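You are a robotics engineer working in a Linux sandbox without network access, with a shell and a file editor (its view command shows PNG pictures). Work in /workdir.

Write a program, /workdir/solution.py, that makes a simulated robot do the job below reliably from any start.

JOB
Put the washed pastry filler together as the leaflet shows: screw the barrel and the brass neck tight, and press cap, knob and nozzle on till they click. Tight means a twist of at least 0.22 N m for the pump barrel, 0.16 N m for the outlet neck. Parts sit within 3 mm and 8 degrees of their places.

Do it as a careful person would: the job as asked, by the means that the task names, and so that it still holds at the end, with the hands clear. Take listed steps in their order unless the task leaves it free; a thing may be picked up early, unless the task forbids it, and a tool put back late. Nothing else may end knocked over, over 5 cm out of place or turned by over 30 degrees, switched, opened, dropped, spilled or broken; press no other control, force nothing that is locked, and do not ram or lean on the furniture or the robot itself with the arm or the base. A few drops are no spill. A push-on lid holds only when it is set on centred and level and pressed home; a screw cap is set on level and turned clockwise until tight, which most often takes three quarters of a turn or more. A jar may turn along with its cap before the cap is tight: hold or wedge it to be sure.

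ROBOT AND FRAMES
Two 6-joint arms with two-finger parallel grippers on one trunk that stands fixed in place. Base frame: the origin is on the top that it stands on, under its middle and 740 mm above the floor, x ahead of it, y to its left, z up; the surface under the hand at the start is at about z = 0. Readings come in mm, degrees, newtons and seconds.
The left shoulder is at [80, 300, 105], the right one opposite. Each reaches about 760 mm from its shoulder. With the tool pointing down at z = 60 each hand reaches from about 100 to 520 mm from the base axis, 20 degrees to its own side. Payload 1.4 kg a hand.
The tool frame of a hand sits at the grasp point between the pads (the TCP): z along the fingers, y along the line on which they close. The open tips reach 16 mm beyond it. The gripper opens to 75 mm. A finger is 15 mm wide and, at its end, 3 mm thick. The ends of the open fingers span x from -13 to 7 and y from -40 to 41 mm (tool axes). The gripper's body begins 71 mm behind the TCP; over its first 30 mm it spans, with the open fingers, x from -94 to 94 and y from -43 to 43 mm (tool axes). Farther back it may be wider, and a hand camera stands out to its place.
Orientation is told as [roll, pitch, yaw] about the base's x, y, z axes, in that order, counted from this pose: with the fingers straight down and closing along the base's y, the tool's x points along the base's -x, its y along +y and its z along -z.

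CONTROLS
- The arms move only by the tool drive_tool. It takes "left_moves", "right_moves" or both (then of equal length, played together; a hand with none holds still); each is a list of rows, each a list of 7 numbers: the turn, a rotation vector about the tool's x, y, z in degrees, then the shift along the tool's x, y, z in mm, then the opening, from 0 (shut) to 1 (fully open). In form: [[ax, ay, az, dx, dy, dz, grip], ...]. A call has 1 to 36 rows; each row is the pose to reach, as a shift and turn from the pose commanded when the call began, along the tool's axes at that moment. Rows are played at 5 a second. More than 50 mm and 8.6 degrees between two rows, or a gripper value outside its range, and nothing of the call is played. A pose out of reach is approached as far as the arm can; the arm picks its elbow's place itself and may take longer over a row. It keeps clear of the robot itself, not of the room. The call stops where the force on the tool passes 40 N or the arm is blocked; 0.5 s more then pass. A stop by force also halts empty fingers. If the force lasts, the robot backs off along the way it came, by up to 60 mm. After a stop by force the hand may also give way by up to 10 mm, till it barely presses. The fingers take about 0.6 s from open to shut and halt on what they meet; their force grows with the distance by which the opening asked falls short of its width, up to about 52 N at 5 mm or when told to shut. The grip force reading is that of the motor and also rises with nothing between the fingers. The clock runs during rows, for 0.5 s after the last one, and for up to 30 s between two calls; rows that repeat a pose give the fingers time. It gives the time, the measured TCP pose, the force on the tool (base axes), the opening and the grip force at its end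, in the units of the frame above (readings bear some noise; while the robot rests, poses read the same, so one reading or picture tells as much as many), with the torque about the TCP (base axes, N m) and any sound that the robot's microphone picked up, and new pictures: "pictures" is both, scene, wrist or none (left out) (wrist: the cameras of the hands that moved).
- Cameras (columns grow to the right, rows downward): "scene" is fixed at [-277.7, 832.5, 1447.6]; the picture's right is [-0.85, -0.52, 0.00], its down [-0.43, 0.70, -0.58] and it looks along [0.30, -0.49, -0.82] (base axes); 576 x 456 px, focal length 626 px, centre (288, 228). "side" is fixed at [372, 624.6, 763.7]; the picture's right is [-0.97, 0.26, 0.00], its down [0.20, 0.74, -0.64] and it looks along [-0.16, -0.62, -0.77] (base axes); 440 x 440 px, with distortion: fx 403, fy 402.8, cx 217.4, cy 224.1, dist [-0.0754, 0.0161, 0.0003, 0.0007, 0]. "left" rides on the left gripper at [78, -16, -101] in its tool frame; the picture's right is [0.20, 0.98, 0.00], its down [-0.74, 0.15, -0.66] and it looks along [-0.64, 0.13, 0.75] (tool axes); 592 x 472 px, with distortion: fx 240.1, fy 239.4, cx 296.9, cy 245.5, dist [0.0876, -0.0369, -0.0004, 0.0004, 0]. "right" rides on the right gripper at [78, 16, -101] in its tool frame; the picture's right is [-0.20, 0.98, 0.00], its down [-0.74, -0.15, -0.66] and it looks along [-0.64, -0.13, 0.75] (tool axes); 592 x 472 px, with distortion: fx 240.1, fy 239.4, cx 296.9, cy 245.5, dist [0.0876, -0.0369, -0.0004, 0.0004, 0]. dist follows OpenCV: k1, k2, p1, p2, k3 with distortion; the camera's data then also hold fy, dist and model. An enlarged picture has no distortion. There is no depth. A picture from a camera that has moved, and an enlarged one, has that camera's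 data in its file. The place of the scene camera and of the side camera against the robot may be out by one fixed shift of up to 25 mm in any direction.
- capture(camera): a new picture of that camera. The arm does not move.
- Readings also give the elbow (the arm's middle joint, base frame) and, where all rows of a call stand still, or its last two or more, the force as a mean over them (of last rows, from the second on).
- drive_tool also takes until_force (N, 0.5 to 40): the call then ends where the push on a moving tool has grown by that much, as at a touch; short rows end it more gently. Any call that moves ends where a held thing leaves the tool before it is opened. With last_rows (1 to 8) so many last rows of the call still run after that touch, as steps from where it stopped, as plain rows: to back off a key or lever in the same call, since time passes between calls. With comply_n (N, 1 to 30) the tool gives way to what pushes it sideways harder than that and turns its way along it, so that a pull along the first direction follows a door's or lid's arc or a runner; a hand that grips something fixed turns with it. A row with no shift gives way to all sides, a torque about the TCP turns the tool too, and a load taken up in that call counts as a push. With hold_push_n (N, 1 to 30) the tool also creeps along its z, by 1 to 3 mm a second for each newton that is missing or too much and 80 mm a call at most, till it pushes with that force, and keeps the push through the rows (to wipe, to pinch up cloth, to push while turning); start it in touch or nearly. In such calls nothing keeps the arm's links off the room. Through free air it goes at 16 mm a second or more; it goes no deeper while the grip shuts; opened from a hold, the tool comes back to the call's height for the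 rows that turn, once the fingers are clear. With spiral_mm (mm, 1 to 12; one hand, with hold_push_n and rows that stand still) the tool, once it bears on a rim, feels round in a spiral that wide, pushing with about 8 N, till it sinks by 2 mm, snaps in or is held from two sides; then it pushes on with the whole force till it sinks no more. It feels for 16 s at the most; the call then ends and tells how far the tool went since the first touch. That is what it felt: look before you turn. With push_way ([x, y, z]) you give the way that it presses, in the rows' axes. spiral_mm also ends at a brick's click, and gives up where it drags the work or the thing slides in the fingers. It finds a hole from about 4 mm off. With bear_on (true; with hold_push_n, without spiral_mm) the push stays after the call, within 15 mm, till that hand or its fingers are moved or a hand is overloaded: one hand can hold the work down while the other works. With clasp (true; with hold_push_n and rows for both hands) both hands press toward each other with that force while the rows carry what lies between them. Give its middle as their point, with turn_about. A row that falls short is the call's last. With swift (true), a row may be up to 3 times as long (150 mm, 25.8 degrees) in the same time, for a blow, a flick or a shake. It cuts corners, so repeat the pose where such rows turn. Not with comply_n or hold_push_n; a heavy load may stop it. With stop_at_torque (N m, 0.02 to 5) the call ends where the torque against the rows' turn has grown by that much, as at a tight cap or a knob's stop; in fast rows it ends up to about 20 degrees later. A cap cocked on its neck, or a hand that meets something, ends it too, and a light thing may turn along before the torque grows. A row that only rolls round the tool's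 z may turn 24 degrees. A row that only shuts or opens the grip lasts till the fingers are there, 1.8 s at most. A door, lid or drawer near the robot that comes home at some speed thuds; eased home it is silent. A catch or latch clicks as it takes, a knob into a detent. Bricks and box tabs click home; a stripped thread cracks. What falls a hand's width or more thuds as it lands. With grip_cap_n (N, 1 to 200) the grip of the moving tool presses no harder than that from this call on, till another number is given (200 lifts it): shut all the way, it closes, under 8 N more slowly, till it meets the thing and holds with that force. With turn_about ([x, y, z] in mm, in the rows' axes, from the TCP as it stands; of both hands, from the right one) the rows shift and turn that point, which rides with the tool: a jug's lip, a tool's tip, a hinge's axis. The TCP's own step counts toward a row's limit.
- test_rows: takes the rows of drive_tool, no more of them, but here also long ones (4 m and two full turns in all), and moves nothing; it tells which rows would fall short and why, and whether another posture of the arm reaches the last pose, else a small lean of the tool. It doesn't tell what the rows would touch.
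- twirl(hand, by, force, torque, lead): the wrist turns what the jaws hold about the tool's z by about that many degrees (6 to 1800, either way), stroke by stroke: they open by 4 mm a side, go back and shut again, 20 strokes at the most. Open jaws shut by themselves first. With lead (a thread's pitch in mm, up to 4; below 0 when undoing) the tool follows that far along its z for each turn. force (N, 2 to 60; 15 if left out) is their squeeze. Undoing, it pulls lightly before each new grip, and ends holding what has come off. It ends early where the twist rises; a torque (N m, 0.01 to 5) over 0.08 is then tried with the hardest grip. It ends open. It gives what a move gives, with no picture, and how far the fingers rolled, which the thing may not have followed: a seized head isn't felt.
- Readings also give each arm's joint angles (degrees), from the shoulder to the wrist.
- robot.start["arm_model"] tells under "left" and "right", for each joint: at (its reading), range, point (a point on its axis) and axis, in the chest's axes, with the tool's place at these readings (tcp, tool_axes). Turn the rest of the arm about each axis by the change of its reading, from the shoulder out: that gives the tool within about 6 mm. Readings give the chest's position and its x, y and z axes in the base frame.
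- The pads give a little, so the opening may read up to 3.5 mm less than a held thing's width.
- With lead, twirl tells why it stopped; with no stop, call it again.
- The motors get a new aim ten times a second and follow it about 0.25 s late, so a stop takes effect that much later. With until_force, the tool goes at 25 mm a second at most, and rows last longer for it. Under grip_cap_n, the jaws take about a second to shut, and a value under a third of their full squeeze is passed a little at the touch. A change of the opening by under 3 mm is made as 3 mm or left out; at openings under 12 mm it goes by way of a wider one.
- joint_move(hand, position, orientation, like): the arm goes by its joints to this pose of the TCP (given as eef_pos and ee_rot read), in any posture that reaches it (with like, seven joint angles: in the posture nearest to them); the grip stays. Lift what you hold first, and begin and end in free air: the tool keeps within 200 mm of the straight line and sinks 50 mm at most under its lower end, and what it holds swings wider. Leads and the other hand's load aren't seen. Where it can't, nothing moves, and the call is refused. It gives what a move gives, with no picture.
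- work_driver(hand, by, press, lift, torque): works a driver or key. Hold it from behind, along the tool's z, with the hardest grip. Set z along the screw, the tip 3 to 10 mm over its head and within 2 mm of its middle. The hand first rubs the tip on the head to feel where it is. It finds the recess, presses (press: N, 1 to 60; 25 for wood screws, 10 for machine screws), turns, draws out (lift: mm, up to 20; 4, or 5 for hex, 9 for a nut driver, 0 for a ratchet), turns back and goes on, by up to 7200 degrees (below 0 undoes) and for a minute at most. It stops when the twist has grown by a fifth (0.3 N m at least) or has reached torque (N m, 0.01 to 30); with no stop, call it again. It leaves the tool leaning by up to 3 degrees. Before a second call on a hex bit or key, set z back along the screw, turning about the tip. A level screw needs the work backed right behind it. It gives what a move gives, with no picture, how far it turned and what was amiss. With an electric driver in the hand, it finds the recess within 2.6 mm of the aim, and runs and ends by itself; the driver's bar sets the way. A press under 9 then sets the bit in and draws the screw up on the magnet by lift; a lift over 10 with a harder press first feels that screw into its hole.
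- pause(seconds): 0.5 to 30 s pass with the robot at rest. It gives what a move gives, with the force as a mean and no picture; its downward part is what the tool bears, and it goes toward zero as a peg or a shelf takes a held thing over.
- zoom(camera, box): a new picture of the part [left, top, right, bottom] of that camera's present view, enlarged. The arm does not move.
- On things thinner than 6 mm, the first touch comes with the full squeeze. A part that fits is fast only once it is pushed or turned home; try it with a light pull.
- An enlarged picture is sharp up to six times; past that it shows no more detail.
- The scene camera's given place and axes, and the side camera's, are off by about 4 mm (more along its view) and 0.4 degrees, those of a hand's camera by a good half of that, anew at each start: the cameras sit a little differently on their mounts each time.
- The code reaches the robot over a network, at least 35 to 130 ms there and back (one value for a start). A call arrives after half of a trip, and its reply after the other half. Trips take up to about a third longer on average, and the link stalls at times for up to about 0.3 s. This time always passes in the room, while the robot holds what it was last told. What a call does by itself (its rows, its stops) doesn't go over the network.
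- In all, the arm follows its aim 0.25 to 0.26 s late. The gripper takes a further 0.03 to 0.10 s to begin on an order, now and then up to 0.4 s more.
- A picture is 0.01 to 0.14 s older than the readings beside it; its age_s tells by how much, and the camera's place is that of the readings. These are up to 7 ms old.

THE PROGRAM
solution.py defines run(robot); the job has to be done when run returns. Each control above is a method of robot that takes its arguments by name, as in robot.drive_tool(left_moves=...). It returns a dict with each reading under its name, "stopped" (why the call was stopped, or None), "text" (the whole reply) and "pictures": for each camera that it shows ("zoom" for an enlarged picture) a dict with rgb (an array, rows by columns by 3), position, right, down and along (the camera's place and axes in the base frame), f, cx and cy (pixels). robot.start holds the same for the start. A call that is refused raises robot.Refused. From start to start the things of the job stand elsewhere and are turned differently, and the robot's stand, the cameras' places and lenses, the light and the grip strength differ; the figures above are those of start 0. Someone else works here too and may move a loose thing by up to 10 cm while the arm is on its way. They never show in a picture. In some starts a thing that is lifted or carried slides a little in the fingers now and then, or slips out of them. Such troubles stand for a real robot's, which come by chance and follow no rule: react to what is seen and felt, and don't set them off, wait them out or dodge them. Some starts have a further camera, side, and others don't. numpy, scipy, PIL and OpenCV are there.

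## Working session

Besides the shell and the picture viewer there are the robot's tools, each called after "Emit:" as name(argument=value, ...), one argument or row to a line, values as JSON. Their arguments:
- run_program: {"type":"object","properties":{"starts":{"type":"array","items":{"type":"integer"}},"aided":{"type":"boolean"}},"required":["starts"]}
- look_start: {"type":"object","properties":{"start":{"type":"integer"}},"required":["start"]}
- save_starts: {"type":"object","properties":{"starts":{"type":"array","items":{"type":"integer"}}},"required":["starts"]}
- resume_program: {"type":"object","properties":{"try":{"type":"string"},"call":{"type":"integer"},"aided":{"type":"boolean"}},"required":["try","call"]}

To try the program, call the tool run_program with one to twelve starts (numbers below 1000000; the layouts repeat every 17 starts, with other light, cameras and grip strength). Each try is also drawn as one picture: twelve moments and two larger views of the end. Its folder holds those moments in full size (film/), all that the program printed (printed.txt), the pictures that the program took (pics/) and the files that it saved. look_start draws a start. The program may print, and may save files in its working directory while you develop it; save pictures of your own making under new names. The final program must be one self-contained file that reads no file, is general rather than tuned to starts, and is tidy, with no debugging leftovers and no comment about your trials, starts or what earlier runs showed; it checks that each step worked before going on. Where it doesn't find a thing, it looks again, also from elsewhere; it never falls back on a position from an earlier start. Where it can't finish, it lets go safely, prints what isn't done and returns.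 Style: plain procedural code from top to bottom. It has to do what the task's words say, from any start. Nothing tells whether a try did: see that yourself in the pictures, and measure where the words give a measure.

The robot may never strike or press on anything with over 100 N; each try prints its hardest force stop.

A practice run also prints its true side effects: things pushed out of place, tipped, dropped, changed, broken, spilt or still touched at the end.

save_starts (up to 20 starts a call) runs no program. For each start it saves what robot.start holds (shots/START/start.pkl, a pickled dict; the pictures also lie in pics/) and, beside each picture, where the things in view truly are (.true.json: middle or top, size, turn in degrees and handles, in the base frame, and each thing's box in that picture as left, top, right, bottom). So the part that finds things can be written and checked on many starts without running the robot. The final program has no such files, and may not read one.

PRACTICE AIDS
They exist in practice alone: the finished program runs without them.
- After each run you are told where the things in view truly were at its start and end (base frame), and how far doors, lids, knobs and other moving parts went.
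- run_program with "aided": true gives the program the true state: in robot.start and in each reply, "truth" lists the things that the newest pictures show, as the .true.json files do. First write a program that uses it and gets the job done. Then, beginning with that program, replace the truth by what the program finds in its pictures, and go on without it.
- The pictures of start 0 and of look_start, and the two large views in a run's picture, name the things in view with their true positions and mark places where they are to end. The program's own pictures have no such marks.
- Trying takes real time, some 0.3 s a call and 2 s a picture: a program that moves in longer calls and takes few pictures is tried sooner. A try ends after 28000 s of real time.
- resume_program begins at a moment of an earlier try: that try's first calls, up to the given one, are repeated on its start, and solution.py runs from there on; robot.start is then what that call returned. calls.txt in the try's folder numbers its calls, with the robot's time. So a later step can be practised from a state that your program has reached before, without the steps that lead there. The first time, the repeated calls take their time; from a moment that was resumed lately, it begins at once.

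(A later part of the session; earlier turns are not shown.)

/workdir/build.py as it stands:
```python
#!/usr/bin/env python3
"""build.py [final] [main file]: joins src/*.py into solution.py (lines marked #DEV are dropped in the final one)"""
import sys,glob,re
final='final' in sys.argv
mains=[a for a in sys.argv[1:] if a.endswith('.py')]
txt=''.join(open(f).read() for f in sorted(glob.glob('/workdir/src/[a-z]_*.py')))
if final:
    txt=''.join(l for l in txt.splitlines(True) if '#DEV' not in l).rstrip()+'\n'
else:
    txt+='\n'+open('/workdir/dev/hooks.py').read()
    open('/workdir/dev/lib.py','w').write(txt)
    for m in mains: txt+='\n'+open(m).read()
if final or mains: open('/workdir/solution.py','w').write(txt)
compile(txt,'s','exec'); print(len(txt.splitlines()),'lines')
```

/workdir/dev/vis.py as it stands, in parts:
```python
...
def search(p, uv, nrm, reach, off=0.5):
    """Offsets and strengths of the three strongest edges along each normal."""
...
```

Emit:
run_program(
  starts=[111,109,101,96,99,105,95,94],
  aided=true,
)

```text
start 111: the program ran to its end; ended at 73 s after 46 calls; force stops 0; side effects: none; picture: runs/039_start111/film.png
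truly, at the start (base frame, mm): valve ball middle [255.0, 160.0, 27.0], turned -90.0 degrees; valve ball middle [255.0, 210.0, 27.0], turned -90.0 degrees; valve cage middle [194.0, 250.0, 23.0], turned 111.0 degrees; hopper middle [410.0, 195.0, 56.0], turned -90.0 degrees; hopper cover middle [437.0, 306.0, 27.0], turned -111.0 degrees; gasket middle [315.0, 170.0, 23.0], turned -90.0 degrees; piston middle [478.0, -110.0, 10.0], turned 172.0 degrees; drip collar middle [262.0, -413.0, 18.0], turned -180.0 degrees; pump barrel middle [450.0, -317.0, 32.0], turned 165.0 degrees; barrel cap middle [236.0, -343.0, 20.0], turned 0.0 degrees; plunger knob middle [359.0, -383.0, 25.0], turned 136.0 degrees; outlet neck middle [423.0, -383.0, 27.0], turned -73.0 degrees; nozzle middle [256.0, -216.0, 21.0], turned 74.0 degrees; pump board middle [340.0, -305.0, 11.0], turned -90.0 degrees; hopper board middle [340.0, 230.0, 12.0], turned -90.0 degrees; pastry filler base middle [345.0, -35.0, 25.0], turned -90.0 degrees
truly, at the end (base frame, mm): valve ball middle [255.0, 160.0, 27.0], turned -90.0 degrees; valve ball middle [255.0, 210.0, 27.0], turned -90.0 degrees; valve cage middle [194.0, 250.0, 23.0], turned 111.0 degrees; hopper middle [410.0, 195.0, 56.0], turned -90.0 degrees; hopper cover middle [437.0, 306.0, 27.0], turned -111.0 degrees; gasket middle [315.0, 170.0, 23.0], turned -90.0 degrees; piston middle [478.0, -110.0, 10.0], turned 172.0 degrees; drip collar middle [262.0, -413.0, 18.0], turned -180.0 degrees; pump barrel middle [450.0, -317.0, 32.0], turned 165.0 degrees; barrel cap middle [236.0, -343.0, 20.0], turned 0.0 degrees; plunger knob middle [359.0, -383.0, 25.0], turned 136.0 degrees; outlet neck middle [423.0, -383.0, 27.0], turned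 -73.0 degrees; nozzle middle [256.0, -216.0, 21.0], turned 74.0 degrees; pump board middle [340.0, -305.0, 11.0], turned -90.0 degrees; pastry filler base middle [345.0, -35.0, 25.0], turned -90.0 degrees; filler leaflet middle [603.0, 9.0, 133.0], turned -89.0 degrees
true [-44. 258.   1.] est [-44.14 255.9    0.94] 46

start 109: the program ran to its end; ended at 68 s after 45 calls; force stops 0; side effects: none; picture: runs/039_start109/film.png
truly, at the start (base frame, mm): valve ball middle [247.0, 277.0, 27.0], turned -102.0 degrees; valve ball middle [257.0, 326.0, 27.0], turned -102.0 degrees; valve cage middle [236.0, 390.0, 35.0], turned 177.0 degrees; hopper middle [425.0, 250.0, 56.0], turned -167.0 degrees; hopper cover middle [342.0, 374.0, 27.0], turned -102.0 degrees; gasket middle [307.0, 274.0, 23.0], turned -102.0 degrees; piston middle [349.0, -261.0, 70.0], turned -40.0 degrees; drip collar middle [186.0, -321.0, 7.0], turned 26.0 degrees; pump barrel middle [457.0, -252.0, 32.0], turned 60.0 degrees; barrel cap middle [163.0, -227.0, 8.0], turned -103.0 degrees; plunger knob middle [239.0, -117.0, 25.0], turned -79.0 degrees; outlet neck middle [385.0, -182.0, 28.0], turned 88.0 degrees; nozzle middle [403.0, -112.0, 22.0], turned 165.0 degrees; hopper board middle [344.0, 327.0, 12.0], turned -102.0 degrees; pump board middle [350.0, -201.0, 11.0], turned -91.0 degrees; pastry filler base middle [345.0, 65.0, 25.0], turned -90.0 degrees
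truly, at the end (base frame, mm): valve ball middle [247.0, 277.0, 27.0], turned -102.0 degrees; valve ball middle [257.0, 326.0, 27.0], turned -102.0 degrees; valve cage middle [236.0, 390.0, 35.0], turned 177.0 degrees; hopper middle [425.0, 250.0, 56.0], turned -167.0 degrees; hopper cover middle [342.0, 374.0, 27.0], turned -102.0 degrees; gasket middle [307.0, 274.0, 23.0], turned -102.0 degrees; piston middle [349.0, -261.0, 70.0], turned -40.0 degrees; drip collar middle [186.0, -321.0, 7.0], turned 26.0 degrees; pump barrel middle [457.0, -252.0, 32.0], turned 60.0 degrees; barrel cap middle [163.0, -227.0, 8.0], turned -103.0 degrees; plunger knob middle [239.0, -117.0, 25.0], turned -79.0 degrees; outlet neck middle [385.0, -182.0, 28.0], turned 88.0 degrees; nozzle middle [403.0, -112.0, 22.0], turned 165.0 degrees; pump board middle [350.0, -201.0, 11.0], turned -91.0 degrees; filler leaflet middle [609.0, 56.0, 133.0], turned -90.0 degrees; pastry filler base middle [345.0, 65.0, 25.0], turned -90.0 degrees
true [  9. 264.   0.] est [  8.39 262.73   0.14] 45

start 101: the program ran to its end; ended at 74 s after 44 calls; force stops 0; side effects: none; picture: runs/039_start101/film.png
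truly, at the start (base frame, mm): valve ball middle [264.0, 32.0, 27.0], turned -91.0 degrees; valve ball middle [265.0, 82.0, 27.0], turned -91.0 degrees; valve cage middle [192.0, 123.0, 23.0], turned -2.0 degrees; hopper middle [440.0, 105.0, 56.0], turned 177.0 degrees; hopper cover middle [339.0, 146.0, 27.0], turned -91.0 degrees; gasket middle [324.0, 41.0, 23.0], turned -91.0 degrees; piston middle [399.0, -467.0, 70.0], turned -47.0 degrees; drip collar middle [99.0, -581.0, 7.0], turned -38.0 degrees; pump barrel middle [362.0, -334.0, 20.0], turned 90.0 degrees; barrel cap middle [169.0, -480.0, 8.0], turned 136.0 degrees; plunger knob middle [300.0, -404.0, 25.0], turned -100.0 degrees; outlet neck middle [351.0, -551.0, 27.0], turned 129.0 degrees; nozzle middle [453.0, -453.0, 22.0], turned 70.0 degrees; pastry filler base middle [345.0, -185.0, 25.0], turned -90.0 degrees; pump board middle [352.0, -477.0, 11.0], turned -93.0 degrees; filler leaflet middle [602.0, -186.0, 133.0], turned -91.0 degrees
truly, at the end (base frame, mm): valve cage middle [192.0, 123.0, 23.0], turned -2.0 degrees; hopper middle [440.0, 105.0, 56.0], turned 177.0 degrees; hopper cover middle [339.0, 146.0, 27.0], turned -91.0 degrees; piston middle [399.0, -467.0, 70.0], turned -47.0 degrees; drip collar middle [99.0, -581.0, 7.0], turned -38.0 degrees; pump barrel middle [362.0, -334.0, 20.0], turned 90.0 degrees; barrel cap middle [169.0, -480.0, 8.0], turned 136.0 degrees; plunger knob middle [300.0, -404.0, 25.0], turned -100.0 degrees; outlet neck middle [351.0, -551.0, 27.0], turned 129.0 degrees; nozzle middle [453.0, -453.0, 22.0], turned 70.0 degrees; pump board middle [352.0, -477.0, 11.0], turned -93.0 degrees; pastry filler base middle [345.0, -185.0, 25.0], turned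 -90.0 degrees; filler leaflet middle [602.0, -186.0, 133.0], turned -91.0 degrees
true [  1. 257.  -1.] est [  0.76 256.61  -1.34] 44

start 96: the program ran to its end; ended at 74 s after 47 calls; force stops 0; side effects: none; picture: runs/039_start96/film.png
truly, at the start (base frame, mm): valve ball middle [255.0, 210.0, 27.0], turned -90.0 degrees; valve ball middle [255.0, 260.0, 27.0], turned -90.0 degrees; valve cage middle [289.0, 443.0, 10.0], turned -14.0 degrees; hopper middle [410.0, 245.0, 56.0], turned -90.0 degrees; hopper cover middle [391.0, 363.0, 27.0], turned -81.0 degrees; gasket middle [315.0, 220.0, 23.0], turned -90.0 degrees; piston middle [400.0, -334.0, 70.0], turned 127.0 degrees; drip collar middle [162.0, -356.0, 7.0], turned -130.0 degrees; pump barrel middle [333.0, -312.0, 32.0], turned -116.0 degrees; barrel cap middle [255.0, -250.0, 20.0], turned 90.0 degrees; plunger knob middle [354.0, -170.0, 25.0], turned -135.0 degrees; outlet neck middle [223.0, -128.0, 16.0], turned 157.0 degrees; nozzle middle [454.0, -256.0, 21.0], turned 60.0 degrees; hopper board middle [340.0, 280.0, 12.0], turned -90.0 degrees; pump board middle [340.0, -255.0, 11.0], turned -90.0 degrees; pastry filler base middle [345.0, 15.0, 25.0], turned -90.0 degrees
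truly, at the end (base frame, mm): valve ball middle [255.0, 210.0, 27.0], turned -90.0 degrees; valve ball middle [255.0, 260.0, 27.0], turned -90.0 degrees; valve cage middle [289.0, 443.0, 10.0], turned -14.0 degrees; hopper middle [410.0, 245.0, 56.0], turned -90.0 degrees; hopper cover middle [391.0, 363.0, 27.0], turned -81.0 degrees; gasket middle [315.0, 220.0, 23.0], turned -90.0 degrees; piston middle [400.0, -334.0, 70.0], turned 127.0 degrees; drip collar middle [162.0, -356.0, 7.0], turned -130.0 degrees; pump barrel middle [333.0, -312.0, 32.0], turned -116.0 degrees; barrel cap middle [255.0, -250.0, 20.0], turned 90.0 degrees; plunger knob middle [354.0, -170.0, 25.0], turned -135.0 degrees; outlet neck middle [223.0, -128.0, 16.0], turned 157.0 degrees; nozzle middle [454.0, -256.0, 21.0], turned 60.0 degrees; pump board middle [340.0, -255.0, 11.0], turned -90.0 degrees; filler leaflet middle [600.0, 11.0, 133.0], turned -90.0 degrees; pastry filler base middle [345.0, 15.0, 25.0], turned -90.0 degrees
true [  4. 255.   0.] est [  6.38 253.93   0.48] 47

start 99: the program ran to its end; ended at 77 s after 46 calls; force stops 0; side effects: none; picture: runs/039_start99/film.png
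truly, at the start (base frame, mm): valve ball middle [167.0, -25.0, 27.0], turned -44.0 degrees; valve ball middle [131.0, 10.0, 27.0], turned -44.0 degrees; valve cage middle [21.0, 96.0, 23.0], turned -15.0 degrees; hopper middle [192.0, 208.0, 56.0], turned -163.0 degrees; hopper cover middle [136.0, 108.0, 27.0], turned -44.0 degrees; gasket middle [202.0, 25.0, 23.0], turned -44.0 degrees; piston middle [621.0, -301.0, 70.0], turned 5.0 degrees; drip collar middle [460.0, -553.0, 7.0], turned -168.0 degrees; pump barrel middle [578.0, -142.0, 31.0], turned 119.0 degrees; barrel cap middle [438.0, -415.0, 8.0], turned -95.0 degrees; plunger knob middle [407.0, -350.0, 16.0], turned 137.0 degrees; outlet neck middle [505.0, -219.0, 27.0], turned 48.0 degrees; nozzle middle [569.0, -272.0, 21.0], turned 84.0 degrees; pump board middle [562.0, -293.0, 11.0], turned -45.0 degrees; pastry filler base middle [375.0, -99.0, 25.0], turned -45.0 degrees; hopper board middle [176.0, 85.0, 12.0], turned -44.0 degrees
truly, at the end (base frame, mm): valve ball middle [167.0, -25.0, 27.0], turned -44.0 degrees; valve ball middle [131.0, 10.0, 27.0], turned -44.0 degrees; valve cage middle [21.0, 96.0, 23.0], turned -15.0 degrees; hopper middle [192.0, 208.0, 56.0], turned -163.0 degrees; hopper cover middle [136.0, 108.0, 27.0], turned -44.0 degrees; gasket middle [202.0, 25.0, 23.0], turned -44.0 degrees; piston middle [621.0, -301.0, 70.0], turned 5.0 degrees; drip collar middle [460.0, -553.0, 7.0], turned -168.0 degrees; pump barrel middle [578.0, -142.0, 31.0], turned 119.0 degrees; barrel cap middle [438.0, -415.0, 8.0], turned -95.0 degrees; plunger knob middle [407.0, -350.0, 16.0], turned 137.0 degrees; outlet neck middle [505.0, -219.0, 27.0], turned 48.0 degrees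; nozzle middle [569.0, -272.0, 21.0], turned 84.0 degrees; pump board middle [562.0, -293.0, 11.0], turned -45.0 degrees; pastry filler base middle [375.0, -99.0, 25.0], turned -45.0 degrees; filler leaflet middle [582.0, 65.0, 133.0], turned -45.0 degrees
true [ 30.41 262.34   0.  ] est [ 30.9  260.79   0.29] 46

start 105: the program ran to its end; ended at 69 s after 45 calls; force stops 0; side effects: none; picture: runs/039_start105/film.png
truly, at the start (base frame, mm): valve ball middle [265.0, 204.0, 27.0], turned -91.0 degrees; valve ball middle [266.0, 254.0, 27.0], turned -91.0 degrees; valve cage middle [313.0, 277.0, 35.0], turned 78.0 degrees; hopper middle [412.0, 204.0, 56.0], turned -117.0 degrees; hopper cover middle [411.0, 354.0, 27.0], turned 151.0 degrees; gasket middle [325.0, 213.0, 23.0], turned -91.0 degrees; piston middle [457.0, -182.0, 70.0], turned 178.0 degrees; drip collar middle [250.0, -373.0, 15.0], turned -76.0 degrees; pump barrel middle [387.0, -151.0, 32.0], turned 109.0 degrees; barrel cap middle [213.0, -281.0, 17.0], turned 16.0 degrees; plunger knob middle [411.0, -329.0, 25.0], turned -33.0 degrees; outlet neck middle [213.0, -123.0, 16.0], turned -20.0 degrees; nozzle middle [440.0, -235.0, 23.0], turned -104.0 degrees; hopper board middle [351.0, 273.0, 12.0], turned -91.0 degrees; pump board middle [340.0, -255.0, 11.0], turned -90.0 degrees; pastry filler base middle [345.0, 15.0, 25.0], turned -90.0 degrees
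truly, at the end (base frame, mm): valve ball middle [265.0, 204.0, 27.0], turned -91.0 degrees; valve ball middle [266.0, 254.0, 27.0], turned -91.0 degrees; valve cage middle [313.0, 277.0, 35.0], turned 78.0 degrees; hopper middle [412.0, 204.0, 56.0], turned -117.0 degrees; hopper cover middle [411.0, 354.0, 27.0], turned 151.0 degrees; gasket middle [325.0, 213.0, 23.0], turned -91.0 degrees; piston middle [457.0, -182.0, 70.0], turned 178.0 degrees; drip collar middle [250.0, -373.0, 15.0], turned -76.0 degrees; pump barrel middle [387.0, -151.0, 32.0], turned 109.0 degrees; barrel cap middle [213.0, -281.0, 17.0], turned 16.0 degrees; plunger knob middle [411.0, -329.0, 25.0], turned -33.0 degrees; outlet neck middle [213.0, -123.0, 16.0], turned -20.0 degrees; nozzle middle [440.0, -235.0, 23.0], turned -104.0 degrees; pump board middle [340.0, -255.0, 11.0], turned -90.0 degrees; filler leaflet middle [601.0, 23.0, 133.0], turned -89.0 degrees; pastry filler base middle [345.0, 15.0, 25.0], turned -90.0 degrees
true [ -8. 256.   1.] est [ -8.44 254.47   1.12] 45

start 95: the program ran to its end; ended at 77 s after 47 calls; force stops 0; side effects: none; picture: runs/039_start95/film.png
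truly, at the start (base frame, mm): valve ball middle [268.0, 306.0, 27.0], turned -89.0 degrees; valve ball middle [268.0, 356.0, 27.0], turned -89.0 degrees; valve cage middle [203.0, 499.0, 10.0], turned -117.0 degrees; hopper middle [423.0, 342.0, 56.0], turned -89.0 degrees; hopper cover middle [429.0, 445.0, 27.0], turned 20.0 degrees; gasket middle [328.0, 317.0, 23.0], turned -89.0 degrees; piston middle [299.0, -118.0, 70.0], turned 55.0 degrees; drip collar middle [289.0, -244.0, 19.0], turned -96.0 degrees; pump barrel middle [410.0, -105.0, 50.0], turned 90.0 degrees; barrel cap middle [163.0, -166.0, 8.0], turned -100.0 degrees; plunger knob middle [259.0, -54.0, 25.0], turned -105.0 degrees; outlet neck middle [353.0, -164.0, 28.0], turned 125.0 degrees; nozzle middle [439.0, -30.0, 9.0], turned 97.0 degrees; hopper board middle [353.0, 377.0, 12.0], turned -89.0 degrees; pump board middle [340.0, -155.0, 11.0], turned -90.0 degrees; pastry filler base middle [345.0, 115.0, 25.0], turned -90.0 degrees
truly, at the end (base frame, mm): valve ball middle [268.0, 306.0, 27.0], turned -89.0 degrees; valve ball middle [268.0, 356.0, 27.0], turned -89.0 degrees; valve cage middle [203.0, 499.0, 10.0], turned -117.0 degrees; hopper middle [423.0, 342.0, 56.0], turned -89.0 degrees; hopper cover middle [429.0, 445.0, 27.0], turned 20.0 degrees; gasket middle [328.0, 317.0, 23.0], turned -89.0 degrees; piston middle [299.0, -118.0, 70.0], turned 55.0 degrees; drip collar middle [289.0, -244.0, 19.0], turned -96.0 degrees; pump barrel middle [410.0, -105.0, 50.0], turned 90.0 degrees; barrel cap middle [163.0, -166.0, 8.0], turned -100.0 degrees; plunger knob middle [259.0, -54.0, 25.0], turned -105.0 degrees; outlet neck middle [353.0, -164.0, 28.0], turned 125.0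 degrees; nozzle middle [439.0, -30.0, 9.0], turned 97.0 degrees; pump board middle [340.0, -155.0, 11.0], turned -90.0 degrees; filler leaflet middle [601.0, 128.0, 133.0], turned -89.0 degrees; pastry filler base middle [345.0, 115.0, 25.0], turned -90.0 degrees
true [-13. 256.   1.] est [-14.16 254.99   1.68] 47

start 94: the program ran to its end; ended at 73 s after 46 calls; force stops 0; side effects: none; picture: runs/039_start94/film.png
truly, at the start (base frame, mm): valve ball middle [255.0, 160.0, 27.0], turned -90.0 degrees; valve ball middle [255.0, 210.0, 27.0], turned -90.0 degrees; valve cage middle [194.0, 250.0, 23.0], turned 111.0 degrees; hopper middle [410.0, 195.0, 56.0], turned -90.0 degrees; hopper cover middle [437.0, 306.0, 27.0], turned -111.0 degrees; gasket middle [315.0, 170.0, 23.0], turned -90.0 degrees; piston middle [478.0, -110.0, 10.0], turned 172.0 degrees; drip collar middle [262.0, -413.0, 18.0], turned -180.0 degrees; pump barrel middle [450.0, -317.0, 32.0], turned 165.0 degrees; barrel cap middle [236.0, -343.0, 20.0], turned 0.0 degrees; plunger knob middle [359.0, -383.0, 25.0], turned 136.0 degrees; outlet neck middle [423.0, -383.0, 27.0], turned -73.0 degrees; nozzle middle [256.0, -216.0, 21.0], turned 74.0 degrees; pump board middle [340.0, -305.0, 11.0], turned -90.0 degrees; hopper board middle [340.0, 230.0, 12.0], turned -90.0 degrees; pastry filler base middle [345.0, -35.0, 25.0], turned -90.0 degrees
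truly, at the end (base frame, mm): valve ball middle [255.0, 160.0, 27.0], turned -90.0 degrees; valve ball middle [255.0, 210.0, 27.0], turned -90.0 degrees; valve cage middle [194.0, 250.0, 23.0], turned 111.0 degrees; hopper middle [410.0, 195.0, 56.0], turned -90.0 degrees; hopper cover middle [437.0, 306.0, 27.0], turned -111.0 degrees; gasket middle [315.0, 170.0, 23.0], turned -90.0 degrees; piston middle [478.0, -110.0, 10.0], turned 172.0 degrees; drip collar middle [262.0, -413.0, 18.0], turned -180.0 degrees; pump barrel middle [450.0, -317.0, 32.0], turned 165.0 degrees; barrel cap middle [236.0, -343.0, 20.0], turned 0.0 degrees; plunger knob middle [359.0, -383.0, 25.0], turned 136.0 degrees; outlet neck middle [423.0, -383.0, 27.0], turned -73.0 degrees; nozzle middle [256.0, -216.0, 21.0], turned 74.0 degrees; pump board middle [340.0, -305.0, 11.0], turned -90.0 degrees; pastry filler base middle [345.0, -35.0, 25.0], turned -90.0 degrees; filler leaflet middle [603.0, 9.0, 133.0], turned -89.0 degrees
true [-44. 258.   1.] est [-43.8  254.52   0.9 ] 46
```

```bash
cd /workdir; for d in runs/036_* runs/038_*; do echo -n "$(basename $d): "; grep -E "^\[[0-9|]*\] (collar|gasket|knob|cage|neck|cover|hopper|cap|barrel|nozzle|piston|ball|ball 2) [0-9]" $d/log.txt | python3 -c "
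import sys,re
out=[]
for l in sys.stdin:
    l=l.split('] ',1)[1].strip()
    m=re.search(r'\[(.*)\]',l)
    if not m or max(abs(float(v)) for v in m.group(1).split())>15: out.append(l)
print(out)"; done; python3 build.py final
```

```text
036_start83: []
036_start84: []
036_start87: []
036_start93: []
036_start94: []
036_start95: []
036_start96: []
036_start97: []
036_start98: []
036_start99: []
038_start100: ['gasket 0 None']
038_start101: []
038_start102: []
038_start103: []
038_start104: []
038_start105: []
038_start106: []
038_start107: []
038_start108: []
038_start109: []
038_start110: []
038_start111: ['barrel 0.64 [-559.7  162.6   -1.7] tilt 15/90']
2270 lines
```

Emit:
run_program(
  starts=[112,113,114,115,116,117,118,119,120,121,122,123],
)

```text
start 112: the program ran to its end; ended at 1344 s after 632 calls; force stops 16, the hardest at 56 N; side effects: none; picture: runs/040_start112/film.png
truly, at the start (base frame, mm): valve ball middle [268.0, 306.0, 27.0], turned -89.0 degrees; valve ball middle [268.0, 356.0, 27.0], turned -89.0 degrees; valve cage middle [203.0, 499.0, 10.0], turned -117.0 degrees; hopper middle [423.0, 342.0, 56.0], turned -89.0 degrees; hopper cover middle [429.0, 445.0, 27.0], turned 20.0 degrees; gasket middle [328.0, 317.0, 23.0], turned -89.0 degrees; piston middle [299.0, -118.0, 70.0], turned 55.0 degrees; drip collar middle [289.0, -244.0, 19.0], turned -96.0 degrees; pump barrel middle [410.0, -105.0, 50.0], turned 90.0 degrees; barrel cap middle [163.0, -166.0, 8.0], turned -100.0 degrees; plunger knob middle [259.0, -54.0, 25.0], turned -105.0 degrees; outlet neck middle [353.0, -164.0, 28.0], turned 125.0 degrees; nozzle middle [439.0, -30.0, 9.0], turned 97.0 degrees; hopper board middle [353.0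, 377.0, 12.0], turned -89.0 degrees; pump board middle [340.0, -155.0, 11.0], turned -90.0 degrees; pastry filler base middle [345.0, 115.0, 25.0], turned -90.0 degrees
truly, at the end (base frame, mm): valve ball middle [268.0, 306.0, 27.0], turned -89.0 degrees; valve ball middle [268.0, 356.0, 27.0], turned -89.0 degrees; valve cage middle [203.0, 499.0, 10.0], turned -117.0 degrees; hopper middle [423.0, 342.0, 56.0], turned -87.0 degrees; hopper cover middle [429.0, 445.0, 27.0], turned 20.0 degrees; gasket middle [328.0, 317.0, 23.0], turned -89.0 degrees; piston middle [299.0, -118.0, 70.0], turned 55.0 degrees; drip collar middle [289.0, -244.0, 19.0], turned -96.0 degrees; pump barrel middle [410.0, -105.0, 50.0], turned 90.0 degrees; barrel cap middle [163.0, -166.0, 8.0], turned -100.0 degrees; plunger knob middle [259.0, -54.0, 25.0], turned -105.0 degrees; outlet neck middle [353.0, -164.0, 28.0], turned 125.0 degrees; nozzle middle [439.0, -30.0, 9.0], turned 97.0 degrees; hopper board middle [353.0, 377.0, 12.0], turned -89.0 degrees
Not fitted: ball, ball 2, cage, gasket, barrel, neck, piston, cap, knob, nozzle, collar, hopper, cover

start 113: the program ran to its end; ended at 1380 s after 762 calls; force stops 0; side effects: none; picture: runs/040_start113/film.png
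truly, at the start (base frame, mm): valve ball middle [255.0, 210.0, 27.0], turned -90.0 degrees; valve ball middle [255.0, 260.0, 27.0], turned -90.0 degrees; valve cage middle [289.0, 443.0, 10.0], turned -14.0 degrees; hopper middle [410.0, 245.0, 56.0], turned -90.0 degrees; hopper cover middle [391.0, 363.0, 27.0], turned -81.0 degrees; gasket middle [315.0, 220.0, 23.0], turned -90.0 degrees; piston middle [400.0, -334.0, 70.0], turned 127.0 degrees; drip collar middle [162.0, -356.0, 7.0], turned -130.0 degrees; pump barrel middle [333.0, -312.0, 32.0], turned -116.0 degrees; barrel cap middle [255.0, -250.0, 20.0], turned 90.0 degrees; plunger knob middle [354.0, -170.0, 25.0], turned -135.0 degrees; outlet neck middle [223.0, -128.0, 16.0], turned 157.0 degrees; nozzle middle [454.0, -256.0, 21.0], turned 60.0 degrees; hopper board middle [340.0, 280.0, 12.0], turned -90.0 degrees; pump board middle [340.0, -255.0, 11.0], turned -90.0 degrees; pastry filler base middle [345.0, 15.0, 25.0], turned -90.0 degrees
truly, at the end (base frame, mm): valve ball middle [345.0, 93.0, 27.0], turned -99.0 degrees; valve ball middle [345.0, -69.0, 27.0], turned -154.0 degrees; valve cage middle [345.0, 93.0, 44.0], turned -126.0 degrees; hopper middle [344.0, 93.0, 83.0], turned -123.0 degrees; hopper cover middle [344.0, 93.0, 135.0], turned -124.0 degrees; gasket middle [345.0, 3.0, 37.0], turned 44.0 degrees; piston middle [345.0, 3.0, 96.0], turned 173.0 degrees; drip collar middle [345.0, -69.0, 79.0], turned -135.0 degrees; pump barrel middle [345.0, 3.0, 76.0], turned -158.0 degrees; barrel cap middle [345.0, 3.0, 112.0], turned 138.0 degrees; plunger knob middle [345.0, 3.0, 154.0], turned -119.0 degrees; outlet neck middle [345.0, -69.0, 62.0], turned -118.0 degrees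; nozzle middle [344.0, -69.0, 100.0], turned 172.0 degrees; hopper board middle [340.0, 280.0, 12.0], turned -90.0 degrees; pump board middle [340.0, -255.0, 11.0], turned -90.0 degrees
The pastry filler is assembled.

start 114: the program ran to its end; ended at 1292 s after 721 calls; force stops 0; side effects: none; picture: runs/040_start114/film.png
truly, at the start (base frame, mm): valve ball middle [234.0, 415.0, 27.0], turned -93.0 degrees; valve ball middle [236.0, 465.0, 27.0], turned -93.0 degrees; valve cage middle [246.0, 558.0, 35.0], turned 163.0 degrees; hopper middle [418.0, 409.0, 56.0], turned -121.0 degrees; hopper cover middle [401.0, 552.0, 27.0], turned -42.0 degrees; gasket middle [294.0, 422.0, 23.0], turned -93.0 degrees; piston middle [416.0, 132.0, 10.0], turned 174.0 degrees; drip collar middle [123.0, -142.0, 7.0], turned 163.0 degrees; pump barrel middle [409.0, -130.0, 31.0], turned 48.0 degrees; barrel cap middle [169.0, -60.0, 8.0], turned -85.0 degrees; plunger knob middle [261.0, 45.0, 25.0], turned -103.0 degrees; outlet neck middle [320.0, -117.0, 27.0], turned -14.0 degrees; nozzle middle [232.0, -36.0, 25.0], turned 138.0 degrees; pastry filler base middle [345.0, 215.0, 25.0], turned -90.0 degrees; filler leaflet middle [601.0, 236.0, 133.0], turned -88.0 degrees; hopper board middle [322.0, 480.0, 12.0], turned -93.0 degrees
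truly, at the end (base frame, mm): valve ball middle [345.0, 131.0, 27.0], turned -117.0 degrees; valve ball middle [345.0, 293.0, 27.0], turned -171.0 degrees; valve cage middle [345.0, 293.0, 44.0], turned -180.0 degrees; hopper middle [345.0, 293.0, 83.0], turned -141.0 degrees; hopper cover middle [345.0, 293.0, 135.0], turned -75.0 degrees; gasket middle [344.0, 204.0, 37.0], turned -165.0 degrees; piston middle [345.0, 203.0, 96.0], turned -57.0 degrees; drip collar middle [345.0, 131.0, 79.0], turned -167.0 degrees; pump barrel middle [345.0, 203.0, 76.0], turned -162.0 degrees; barrel cap middle [345.0, 203.0, 112.0], turned -28.0 degrees; plunger knob middle [345.0, 203.0, 154.0], turned -71.0 degrees; outlet neck middle [345.0, 131.0, 62.0], turned -116.0 degrees; nozzle middle [346.0, 133.0, 101.0], turned -125.0 degrees; hopper board middle [322.0, 480.0, 12.0], turned -93.0 degrees; pastry filler base middle [345.0, 215.0, 25.0], turned -90.0 degrees
The pastry filler is assembled.

start 115: the program ran to its end; ended at 700 s after 353 calls; force stops 0; side effects: none; picture: runs/040_start115/film.png
truly, at the start (base frame, mm): valve ball middle [173.0, -25.0, 27.0], turned -45.0 degrees; valve ball middle [138.0, 11.0, 27.0], turned -45.0 degrees; valve cage middle [39.0, 118.0, 23.0], turned 40.0 degrees; hopper middle [234.0, 169.0, 56.0], turned -85.0 degrees; hopper cover middle [144.0, 108.0, 27.0], turned -45.0 degrees; gasket middle [209.0, 25.0, 23.0], turned -45.0 degrees; piston middle [643.0, -326.0, 70.0], turned 25.0 degrees; drip collar middle [420.0, -465.0, 7.0], turned 115.0 degrees; pump barrel middle [572.0, -152.0, 32.0], turned -42.0 degrees; barrel cap middle [554.0, -395.0, 20.0], turned 138.0 degrees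; plunger knob middle [458.0, -272.0, 25.0], turned -127.0 degrees; outlet neck middle [502.0, -172.0, 15.0], turned 115.0 degrees; nozzle middle [620.0, -240.0, 21.0], turned 72.0 degrees; pump board middle [562.0, -293.0, 11.0], turned -45.0 degrees; pastry filler base middle [375.0, -99.0, 25.0], turned -45.0 degrees; hopper board middle [184.0, 85.0, 12.0], turned -45.0 degrees
truly, at the end (base frame, mm): valve ball middle [173.0, -25.0, 27.0], turned -45.0 degrees; valve ball middle [320.0, -44.0, 27.0], turned -109.0 degrees; valve cage middle [39.0, 118.0, 23.0], turned 40.0 degrees; hopper middle [234.0, 169.0, 56.0], turned -85.0 degrees; hopper cover middle [144.0, 108.0, 27.0], turned -45.0 degrees; gasket middle [209.0, 25.0, 23.0], turned -45.0 degrees; piston middle [643.0, -326.0, 70.0], turned 25.0 degrees; drip collar middle [420.0, -465.0, 7.0], turned 115.0 degrees; pump barrel middle [576.0, -155.0, 32.0], turned -44.0 degrees; barrel cap middle [554.0, -395.0, 20.0], turned 138.0 degrees; plunger knob middle [458.0, -271.0, 25.0], turned -127.0 degrees; outlet neck middle [502.0, -172.0, 15.0], turned 115.0 degrees; nozzle middle [631.0, -224.0, 21.0], turned 118.0 degrees
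Not fitted: ball 2, cage, gasket, barrel, neck, piston, cap, knob, nozzle, collar, hopper, cover

start 116: the program ran to its end; ended at 1388 s after 788 calls; force stops 0; side effects: none; picture: runs/040_start116/film.png
truly, at the start (base frame, mm): valve ball middle [167.0, -25.0, 27.0], turned -44.0 degrees; valve ball middle [131.0, 10.0, 27.0], turned -44.0 degrees; valve cage middle [21.0, 96.0, 23.0], turned -15.0 degrees; hopper middle [192.0, 208.0, 56.0], turned -163.0 degrees; hopper cover middle [136.0, 108.0, 27.0], turned -44.0 degrees; gasket middle [202.0, 25.0, 23.0], turned -44.0 degrees; piston middle [621.0, -301.0, 70.0], turned 5.0 degrees; drip collar middle [460.0, -553.0, 7.0], turned -168.0 degrees; pump barrel middle [578.0, -142.0, 31.0], turned 119.0 degrees; barrel cap middle [438.0, -415.0, 8.0], turned -95.0 degrees; plunger knob middle [407.0, -350.0, 16.0], turned 137.0 degrees; outlet neck middle [505.0, -219.0, 27.0], turned 48.0 degrees; nozzle middle [569.0, -272.0, 21.0], turned 84.0 degrees; pump board middle [562.0, -293.0, 11.0], turned -45.0 degrees; pastry filler base middle [375.0, -99.0, 25.0], turned -45.0 degrees; hopper board middle [176.0, 85.0, 12.0], turned -44.0 degrees
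truly, at the end (base frame, mm): valve ball middle [434.0, -159.0, 27.0], turned -98.0 degrees; valve ball middle [319.0, -44.0, 27.0], turned -76.0 degrees; valve cage middle [320.0, -44.0, 44.0], turned -112.0 degrees; hopper middle [319.0, -44.0, 83.0], turned 137.0 degrees; hopper cover middle [318.0, -45.0, 135.0], turned -81.0 degrees; gasket middle [383.0, -108.0, 37.0], turned -94.0 degrees; piston middle [383.0, -108.0, 96.0], turned 29.0 degrees; drip collar middle [434.0, -159.0, 79.0], turned -119.0 degrees; pump barrel middle [383.0, -108.0, 76.0], turned -172.0 degrees; barrel cap middle [383.0, -108.0, 112.0], turned -13.0 degrees; plunger knob middle [383.0, -108.0, 154.0], turned -96.0 degrees; nozzle middle [434.0, -159.0, 100.0], turned -115.0 degrees
The piston slipped out of the fingers; looking for it.
The pastry filler is assembled.

start 117: the program ran to its end; ended at 1345 s after 766 calls; force stops 0; side effects: none; picture: runs/040_start117/film.png
truly, at the start (base frame, mm): valve ball middle [253.0, 195.0, 27.0], turned -89.0 degrees; valve ball middle [252.0, 245.0, 27.0], turned -89.0 degrees; valve cage middle [309.0, 418.0, 23.0], turned -26.0 degrees; hopper middle [422.0, 198.0, 56.0], turned -98.0 degrees; hopper cover middle [324.0, 311.0, 27.0], turned -89.0 degrees; gasket middle [313.0, 206.0, 23.0], turned -89.0 degrees; piston middle [432.0, -313.0, 70.0], turned 162.0 degrees; drip collar middle [154.0, -360.0, 7.0], turned 13.0 degrees; pump barrel middle [441.0, -178.0, 31.0], turned -150.0 degrees; barrel cap middle [161.0, -255.0, 8.0], turned -100.0 degrees; plunger knob middle [352.0, -321.0, 25.0], turned 74.0 degrees; outlet neck middle [260.0, -211.0, 27.0], turned 92.0 degrees; nozzle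 middle [319.0, -133.0, 16.0], turned 87.0 degrees; hopper board middle [337.0, 267.0, 12.0], turned -89.0 degrees; pump board middle [340.0, -255.0, 11.0], turned -90.0 degrees; pastry filler base middle [345.0, 15.0, 25.0], turned -90.0 degrees
truly, at the end (base frame, mm): valve ball middle [345.0, -69.0, 27.0], turned -100.0 degrees; valve ball middle [345.0, 93.0, 27.0], turned -118.0 degrees; valve cage middle [345.0, 93.0, 44.0], turned -40.0 degrees; hopper middle [345.0, 93.0, 83.0], turned -125.0 degrees; hopper cover middle [344.0, 93.0, 135.0], turned -128.0 degrees; gasket middle [346.0, 2.0, 37.0], turned -157.0 degrees; piston middle [345.0, 3.0, 96.0], turned -162.0 degrees; drip collar middle [344.0, -69.0, 79.0], turned -5.0 degrees; pump barrel middle [345.0, 3.0, 76.0], turned -169.0 degrees; barrel cap middle [345.0, 3.0, 112.0], turned -148.0 degrees; plunger knob middle [345.0, 3.0, 154.0], turned 119.0 degrees; outlet neck middle [345.0, -69.0, 62.0], turned -49.0 degrees; nozzle middle [345.0, -69.0, 100.0], turned -142.0 degrees; hopper board middle [337.0, 267.0, 12.0], turned -89.0 degrees; pump board middle [340.0, -255.0, 11.0], turned -90.0 degrees
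The pastry filler is assembled.

start 118: the program ran to its end; ended at 2479 s after 1278 calls; force stops 0; side effects: none; picture: runs/040_start118/film.png
truly, at the start (base frame, mm): valve ball middle [264.0, 32.0, 27.0], turned -91.0 degrees; valve ball middle [265.0, 82.0, 27.0], turned -91.0 degrees; valve cage middle [192.0, 123.0, 23.0], turned -2.0 degrees; hopper middle [440.0, 105.0, 56.0], turned 177.0 degrees; hopper cover middle [339.0, 146.0, 27.0], turned -91.0 degrees; gasket middle [324.0, 41.0, 23.0], turned -91.0 degrees; piston middle [399.0, -467.0, 70.0], turned -47.0 degrees; drip collar middle [99.0, -581.0, 7.0], turned -38.0 degrees; pump barrel middle [362.0, -334.0, 20.0], turned 90.0 degrees; barrel cap middle [169.0, -480.0, 8.0], turned 136.0 degrees; plunger knob middle [300.0, -404.0, 25.0], turned -100.0 degrees; outlet neck middle [351.0, -551.0, 27.0], turned 129.0 degrees; nozzle middle [453.0, -453.0, 22.0], turned 70.0 degrees; pastry filler base middle [345.0, -185.0, 25.0], turned -90.0 degrees; pump board middle [352.0, -477.0, 11.0], turned -93.0 degrees; filler leaflet middle [602.0, -186.0, 133.0], turned -91.0 degrees
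truly, at the end (base frame, mm): valve ball middle [345.0, -269.0, 27.0], turned -79.0 degrees; valve ball middle [345.0, -107.0, 27.0], turned -111.0 degrees; valve cage middle [345.0, -107.0, 44.0], turned 34.0 degrees; hopper middle [345.0, -107.0, 83.0], turned -179.0 degrees; hopper cover middle [344.0, -106.0, 135.0], turned -117.0 degrees; gasket middle [345.0, -196.0, 36.0], turned -116.0 degrees; piston middle [345.0, -196.0, 96.0], turned -7.0 degrees; drip collar middle [344.0, -269.0, 79.0], turned 20.0 degrees; pump barrel middle [345.0, -197.0, 76.0], turned 25.0 degrees; barrel cap middle [345.0, -197.0, 112.0], turned -170.0 degrees; plunger knob middle [345.0, -196.0, 154.0], turned -55.0 degrees; outlet neck middle [345.0, -269.0, 62.0], turned -131.0 degrees; nozzle middle [345.0, -269.0, 100.0], turned -137.0 degrees; pump board middle [352.0, -478.0, 11.0], turned -93.0 degrees
The pastry filler is assembled.

start 119: the program ran to its end; ended at 1300 s after 726 calls; force stops 0; side effects: none; picture: runs/040_start119/film.png
truly, at the start (base frame, mm): valve ball middle [255.0, 234.0, 27.0], turned -92.0 degrees; valve ball middle [257.0, 284.0, 27.0], turned -92.0 degrees; valve cage middle [185.0, 364.0, 23.0], turned -89.0 degrees; hopper middle [394.0, 216.0, 56.0], turned -1.0 degrees; hopper cover middle [406.0, 347.0, 27.0], turned -149.0 degrees; gasket middle [316.0, 242.0, 23.0], turned -92.0 degrees; piston middle [379.0, -319.0, 70.0], turned 170.0 degrees; drip collar middle [173.0, -266.0, 7.0], turned -135.0 degrees; pump barrel middle [479.0, -165.0, 20.0], turned 5.0 degrees; barrel cap middle [255.0, -250.0, 20.0], turned 90.0 degrees; plunger knob middle [358.0, -120.0, 17.0], turned 75.0 degrees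; outlet neck middle [226.0, -130.0, 16.0], turned 156.0 degrees; nozzle middle [303.0, -182.0, 21.0], turned 136.0 degrees; hopper board middle [343.0, 301.0, 12.0], turned -92.0 degrees; pump board middle [340.0, -255.0, 11.0], turned -90.0 degrees; pastry filler base middle [345.0, 15.0, 25.0], turned -90.0 degrees
truly, at the end (base frame, mm): valve ball middle [345.0, 93.0, 27.0], turned -117.0 degrees; valve ball middle [345.0, -69.0, 27.0], turned -162.0 degrees; valve cage middle [345.0, 94.0, 44.0], turned 143.0 degrees; hopper middle [345.0, 93.0, 83.0], turned -34.0 degrees; hopper cover middle [344.0, 93.0, 135.0], turned 166.0 degrees; gasket middle [345.0, 3.0, 37.0], turned -135.0 degrees; piston middle [346.0, 3.0, 96.0], turned -146.0 degrees; drip collar middle [344.0, -69.0, 79.0], turned 178.0 degrees; pump barrel middle [345.0, 3.0, 76.0], turned -64.0 degrees; barrel cap middle [345.0, 3.0, 112.0], turned -165.0 degrees; plunger knob middle [346.0, 3.0, 154.0], turned 99.0 degrees; outlet neck middle [345.0, -69.0, 62.0], turned -46.0 degrees; nozzle middle [345.0, -69.0, 100.0], turned 173.0 degrees; hopper board middle [343.0, 301.0, 12.0], turned -92.0 degrees; pump board middle [340.0, -255.0, 11.0], turned -90.0 degrees
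The pastry filler is assembled.

start 120: the program ran to its end; ended at 1287 s after 714 calls; force stops 0; side effects: none; picture: runs/040_start120/film.png
truly, at the start (base frame, mm): valve ball middle [268.0, 396.0, 27.0], turned -83.0 degrees; valve ball middle [262.0, 446.0, 27.0], turned -83.0 degrees; valve cage middle [314.0, 524.0, 35.0], turned -98.0 degrees; hopper middle [417.0, 450.0, 56.0], turned -83.0 degrees; hopper cover middle [419.0, 563.0, 27.0], turned 132.0 degrees; gasket middle [326.0, 413.0, 23.0], turned -83.0 degrees; piston middle [387.0, -120.0, 70.0], turned -32.0 degrees; drip collar middle [224.0, -101.0, 19.0], turned -13.0 degrees; pump barrel middle [379.0, 74.0, 20.0], turned 90.0 degrees; barrel cap middle [187.0, -180.0, 8.0], turned 83.0 degrees; plunger knob middle [224.0, -25.0, 25.0], turned -18.0 degrees; outlet neck middle [326.0, 47.0, 27.0], turned -4.0 degrees; nozzle middle [375.0, -67.0, 21.0], turned -21.0 degrees; hopper board middle [344.0, 476.0, 12.0], turned -83.0 degrees; pump board middle [340.0, -55.0, 11.0], turned -90.0 degrees; pastry filler base middle [345.0, 215.0, 25.0], turned -90.0 degrees
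truly, at the end (base frame, mm): valve ball middle [345.0, 293.0, 27.0], turned -113.0 degrees; valve ball middle [345.0, 131.0, 27.0], turned -141.0 degrees; valve cage middle [345.0, 293.0, 44.0], turned 180.0 degrees; hopper middle [345.0, 293.0, 83.0], turned -112.0 degrees; hopper cover middle [345.0, 293.0, 135.0], turned 87.0 degrees; gasket middle [344.0, 204.0, 36.0], turned 144.0 degrees; piston middle [345.0, 202.0, 96.0], turned -3.0 degrees; drip collar middle [345.0, 131.0, 79.0], turned -7.0 degrees; pump barrel middle [345.0, 203.0, 76.0], turned 77.0 degrees; barrel cap middle [345.0, 203.0, 112.0], turned 167.0 degrees; plunger knob middle [345.0, 202.0, 154.0], turned 28.0 degrees; outlet neck middle [345.0, 131.0, 62.0], turned -121.0 degrees; nozzle middle [344.0, 131.0, 100.0], turned 145.0 degrees; hopper board middle [344.0, 476.0, 12.0], turned -83.0 degrees; pastry filler base middle [345.0, 215.0, 25.0], turned -90.0 degrees
The pastry filler is assembled.

start 121: the program ran to its end; ended at 2221 s after 1239 calls; force stops 0; side effects: none; picture: runs/040_start121/film.png
truly, at the start (base frame, mm): valve ball middle [263.0, 108.0, 27.0], turned -91.0 degrees; valve ball middle [264.0, 158.0, 27.0], turned -91.0 degrees; valve cage middle [151.0, 272.0, 10.0], turned 98.0 degrees; hopper middle [444.0, 200.0, 56.0], turned 71.0 degrees; hopper cover middle [338.0, 222.0, 27.0], turned -91.0 degrees; gasket middle [323.0, 117.0, 23.0], turned -91.0 degrees; piston middle [401.0, -179.0, 19.0], turned 179.0 degrees; drip collar middle [132.0, -458.0, 7.0], turned 159.0 degrees; pump barrel middle [456.0, -307.0, 32.0], turned 148.0 degrees; barrel cap middle [187.0, -353.0, 8.0], turned -173.0 degrees; plunger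 knob middle [370.0, -315.0, 25.0], turned -156.0 degrees; outlet neck middle [236.0, -214.0, 15.0], turned 94.0 degrees; nozzle middle [446.0, -407.0, 21.0], turned -48.0 degrees; pump board middle [340.0, -355.0, 11.0], turned -90.0 degrees; hopper board middle [349.0, 177.0, 12.0], turned -91.0 degrees; pastry filler base middle [345.0, -85.0, 25.0], turned -90.0 degrees
truly, at the end (base frame, mm): valve ball middle [345.0, -169.0, 27.0], turned -141.0 degrees; valve ball middle [345.0, -7.0, 27.0], turned -51.0 degrees; valve cage middle [345.0, -7.0, 44.0], turned 25.0 degrees; hopper middle [345.0, -6.0, 83.0], turned 47.0 degrees; hopper cover middle [345.0, -7.0, 135.0], turned -125.0 degrees; gasket middle [345.0, -98.0, 37.0], turned 75.0 degrees; piston middle [345.0, -97.0, 96.0], turned 78.0 degrees; drip collar middle [345.0, -170.0, 79.0], turned 131.0 degrees; pump barrel middle [345.0, -97.0, 76.0], turned -145.0 degrees; barrel cap middle [345.0, -97.0, 112.0], turned -11.0 degrees; plunger knob middle [345.0, -97.0, 154.0], turned -125.0 degrees; outlet neck middle [345.0, -169.0, 62.0], turned -92.0 degrees; nozzle middle [345.0, -169.0, 100.0], turned -76.0 degrees; pump board middle [343.0, -355.0, 11.0], turned -90.0 degrees; hopper board middle [349.0, 177.0, 12.0], turned -91.0 degrees
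The cage slipped out of the fingers; looking for it.
The pastry filler is assembled.

start 122: the program ran to its end; ended at 1227 s after 719 calls; force stops 0; side effects: none; picture: runs/040_start122/film.png
truly, at the start (base frame, mm): valve ball middle [265.0, 204.0, 27.0], turned -91.0 degrees; valve ball middle [266.0, 254.0, 27.0], turned -91.0 degrees; valve cage middle [313.0, 277.0, 35.0], turned 78.0 degrees; hopper middle [412.0, 204.0, 56.0], turned -117.0 degrees; hopper cover middle [411.0, 354.0, 27.0], turned 151.0 degrees; gasket middle [325.0, 213.0, 23.0], turned -91.0 degrees; piston middle [457.0, -182.0, 70.0], turned 178.0 degrees; drip collar middle [250.0, -373.0, 15.0], turned -76.0 degrees; pump barrel middle [387.0, -151.0, 32.0], turned 109.0 degrees; barrel cap middle [213.0, -281.0, 17.0], turned 16.0 degrees; plunger knob middle [411.0, -329.0, 25.0], turned -33.0 degrees; outlet neck middle [213.0, -123.0, 16.0], turned -20.0 degrees; nozzle middle [440.0, -235.0, 23.0], turned -104.0 degrees; hopper board middle [351.0, 273.0, 12.0], turned -91.0 degrees; pump board middle [340.0, -255.0, 11.0], turned -90.0 degrees; pastry filler base middle [345.0, 15.0, 25.0], turned -90.0 degrees
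truly, at the end (base frame, mm): valve ball middle [344.0, -69.0, 27.0], turned -105.0 degrees; valve ball middle [345.0, 93.0, 27.0], turned -178.0 degrees; valve cage middle [345.0, 93.0, 44.0], turned -34.0 degrees; hopper middle [345.0, 93.0, 83.0], turned -149.0 degrees; hopper cover middle [345.0, 94.0, 135.0], turned 100.0 degrees; gasket middle [344.0, 3.0, 37.0], turned -111.0 degrees; piston middle [345.0, 3.0, 96.0], turned -155.0 degrees; drip collar middle [344.0, -70.0, 79.0], turned 104.0 degrees; pump barrel middle [345.0, 3.0, 76.0], turned -175.0 degrees; barrel cap middle [345.0, 3.0, 112.0], turned -56.0 degrees; plunger knob middle [345.0, 3.0, 154.0], turned 60.0 degrees; outlet neck middle [344.0, -69.0, 62.0], turned -138.0 degrees; nozzle middle [344.0, -69.0, 100.0], turned -116.0 degrees; hopper board middle [351.0, 273.0, 12.0], turned -91.0 degrees; pump board middle [340.0, -255.0, 11.0], turned -90.0 degrees
The pastry filler is assembled.

start 123: the program ran to its end; ended at 1463 s after 806 calls; force stops 0; side effects: none; picture: runs/040_start123/film.png
truly, at the start (base frame, mm): valve ball middle [253.0, 219.0, 27.0], turned -88.0 degrees; valve ball middle [251.0, 269.0, 27.0], turned -88.0 degrees; valve cage middle [168.0, 253.0, 10.0], turned 91.0 degrees; hopper middle [407.0, 259.0, 56.0], turned -88.0 degrees; hopper cover middle [322.0, 336.0, 27.0], turned -88.0 degrees; gasket middle [312.0, 231.0, 23.0], turned -88.0 degrees; piston middle [323.0, -322.0, 70.0], turned -96.0 degrees; drip collar middle [254.0, -373.0, 15.0], turned 99.0 degrees; pump barrel middle [407.0, -245.0, 31.0], turned 66.0 degrees; barrel cap middle [255.0, -250.0, 20.0], turned 90.0 degrees; plunger knob middle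 [370.0, -335.0, 25.0], turned 91.0 degrees; outlet neck middle [448.0, -103.0, 15.0], turned 97.0 degrees; nozzle middle [286.0, -126.0, 9.0], turned 81.0 degrees; hopper board middle [335.0, 292.0, 12.0], turned -88.0 degrees; pump board middle [340.0, -255.0, 11.0], turned -90.0 degrees; pastry filler base middle [345.0, 15.0, 25.0], turned -90.0 degrees
truly, at the end (base frame, mm): valve ball middle [345.0, -69.0, 27.0], turned -84.0 degrees; valve ball middle [345.0, 93.0, 27.0], turned -93.0 degrees; valve cage middle [346.0, 92.0, 44.0], turned 164.0 degrees; hopper middle [345.0, 93.0, 83.0], turned -127.0 degrees; hopper cover middle [345.0, 93.0, 135.0], turned -122.0 degrees; gasket middle [344.0, 3.0, 37.0], turned -70.0 degrees; piston middle [345.0, 3.0, 96.0], turned -51.0 degrees; drip collar middle [345.0, -69.0, 79.0], turned -81.0 degrees; pump barrel middle [345.0, 3.0, 76.0], turned 164.0 degrees; barrel cap middle [345.0, 3.0, 112.0], turned 174.0 degrees; plunger knob middle [345.0, 3.0, 154.0], turned 142.0 degrees; outlet neck middle [345.0, -69.0, 62.0], turned -4.0 degrees; nozzle middle [345.0, -69.0, 100.0], turned -46.0 degrees; hopper board middle [335.0, 292.0, 12.0], turned -88.0 degrees; pump board middle [340.0, -255.0, 11.0], turned -90.0 degrees
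The pastry filler is assembled.
```

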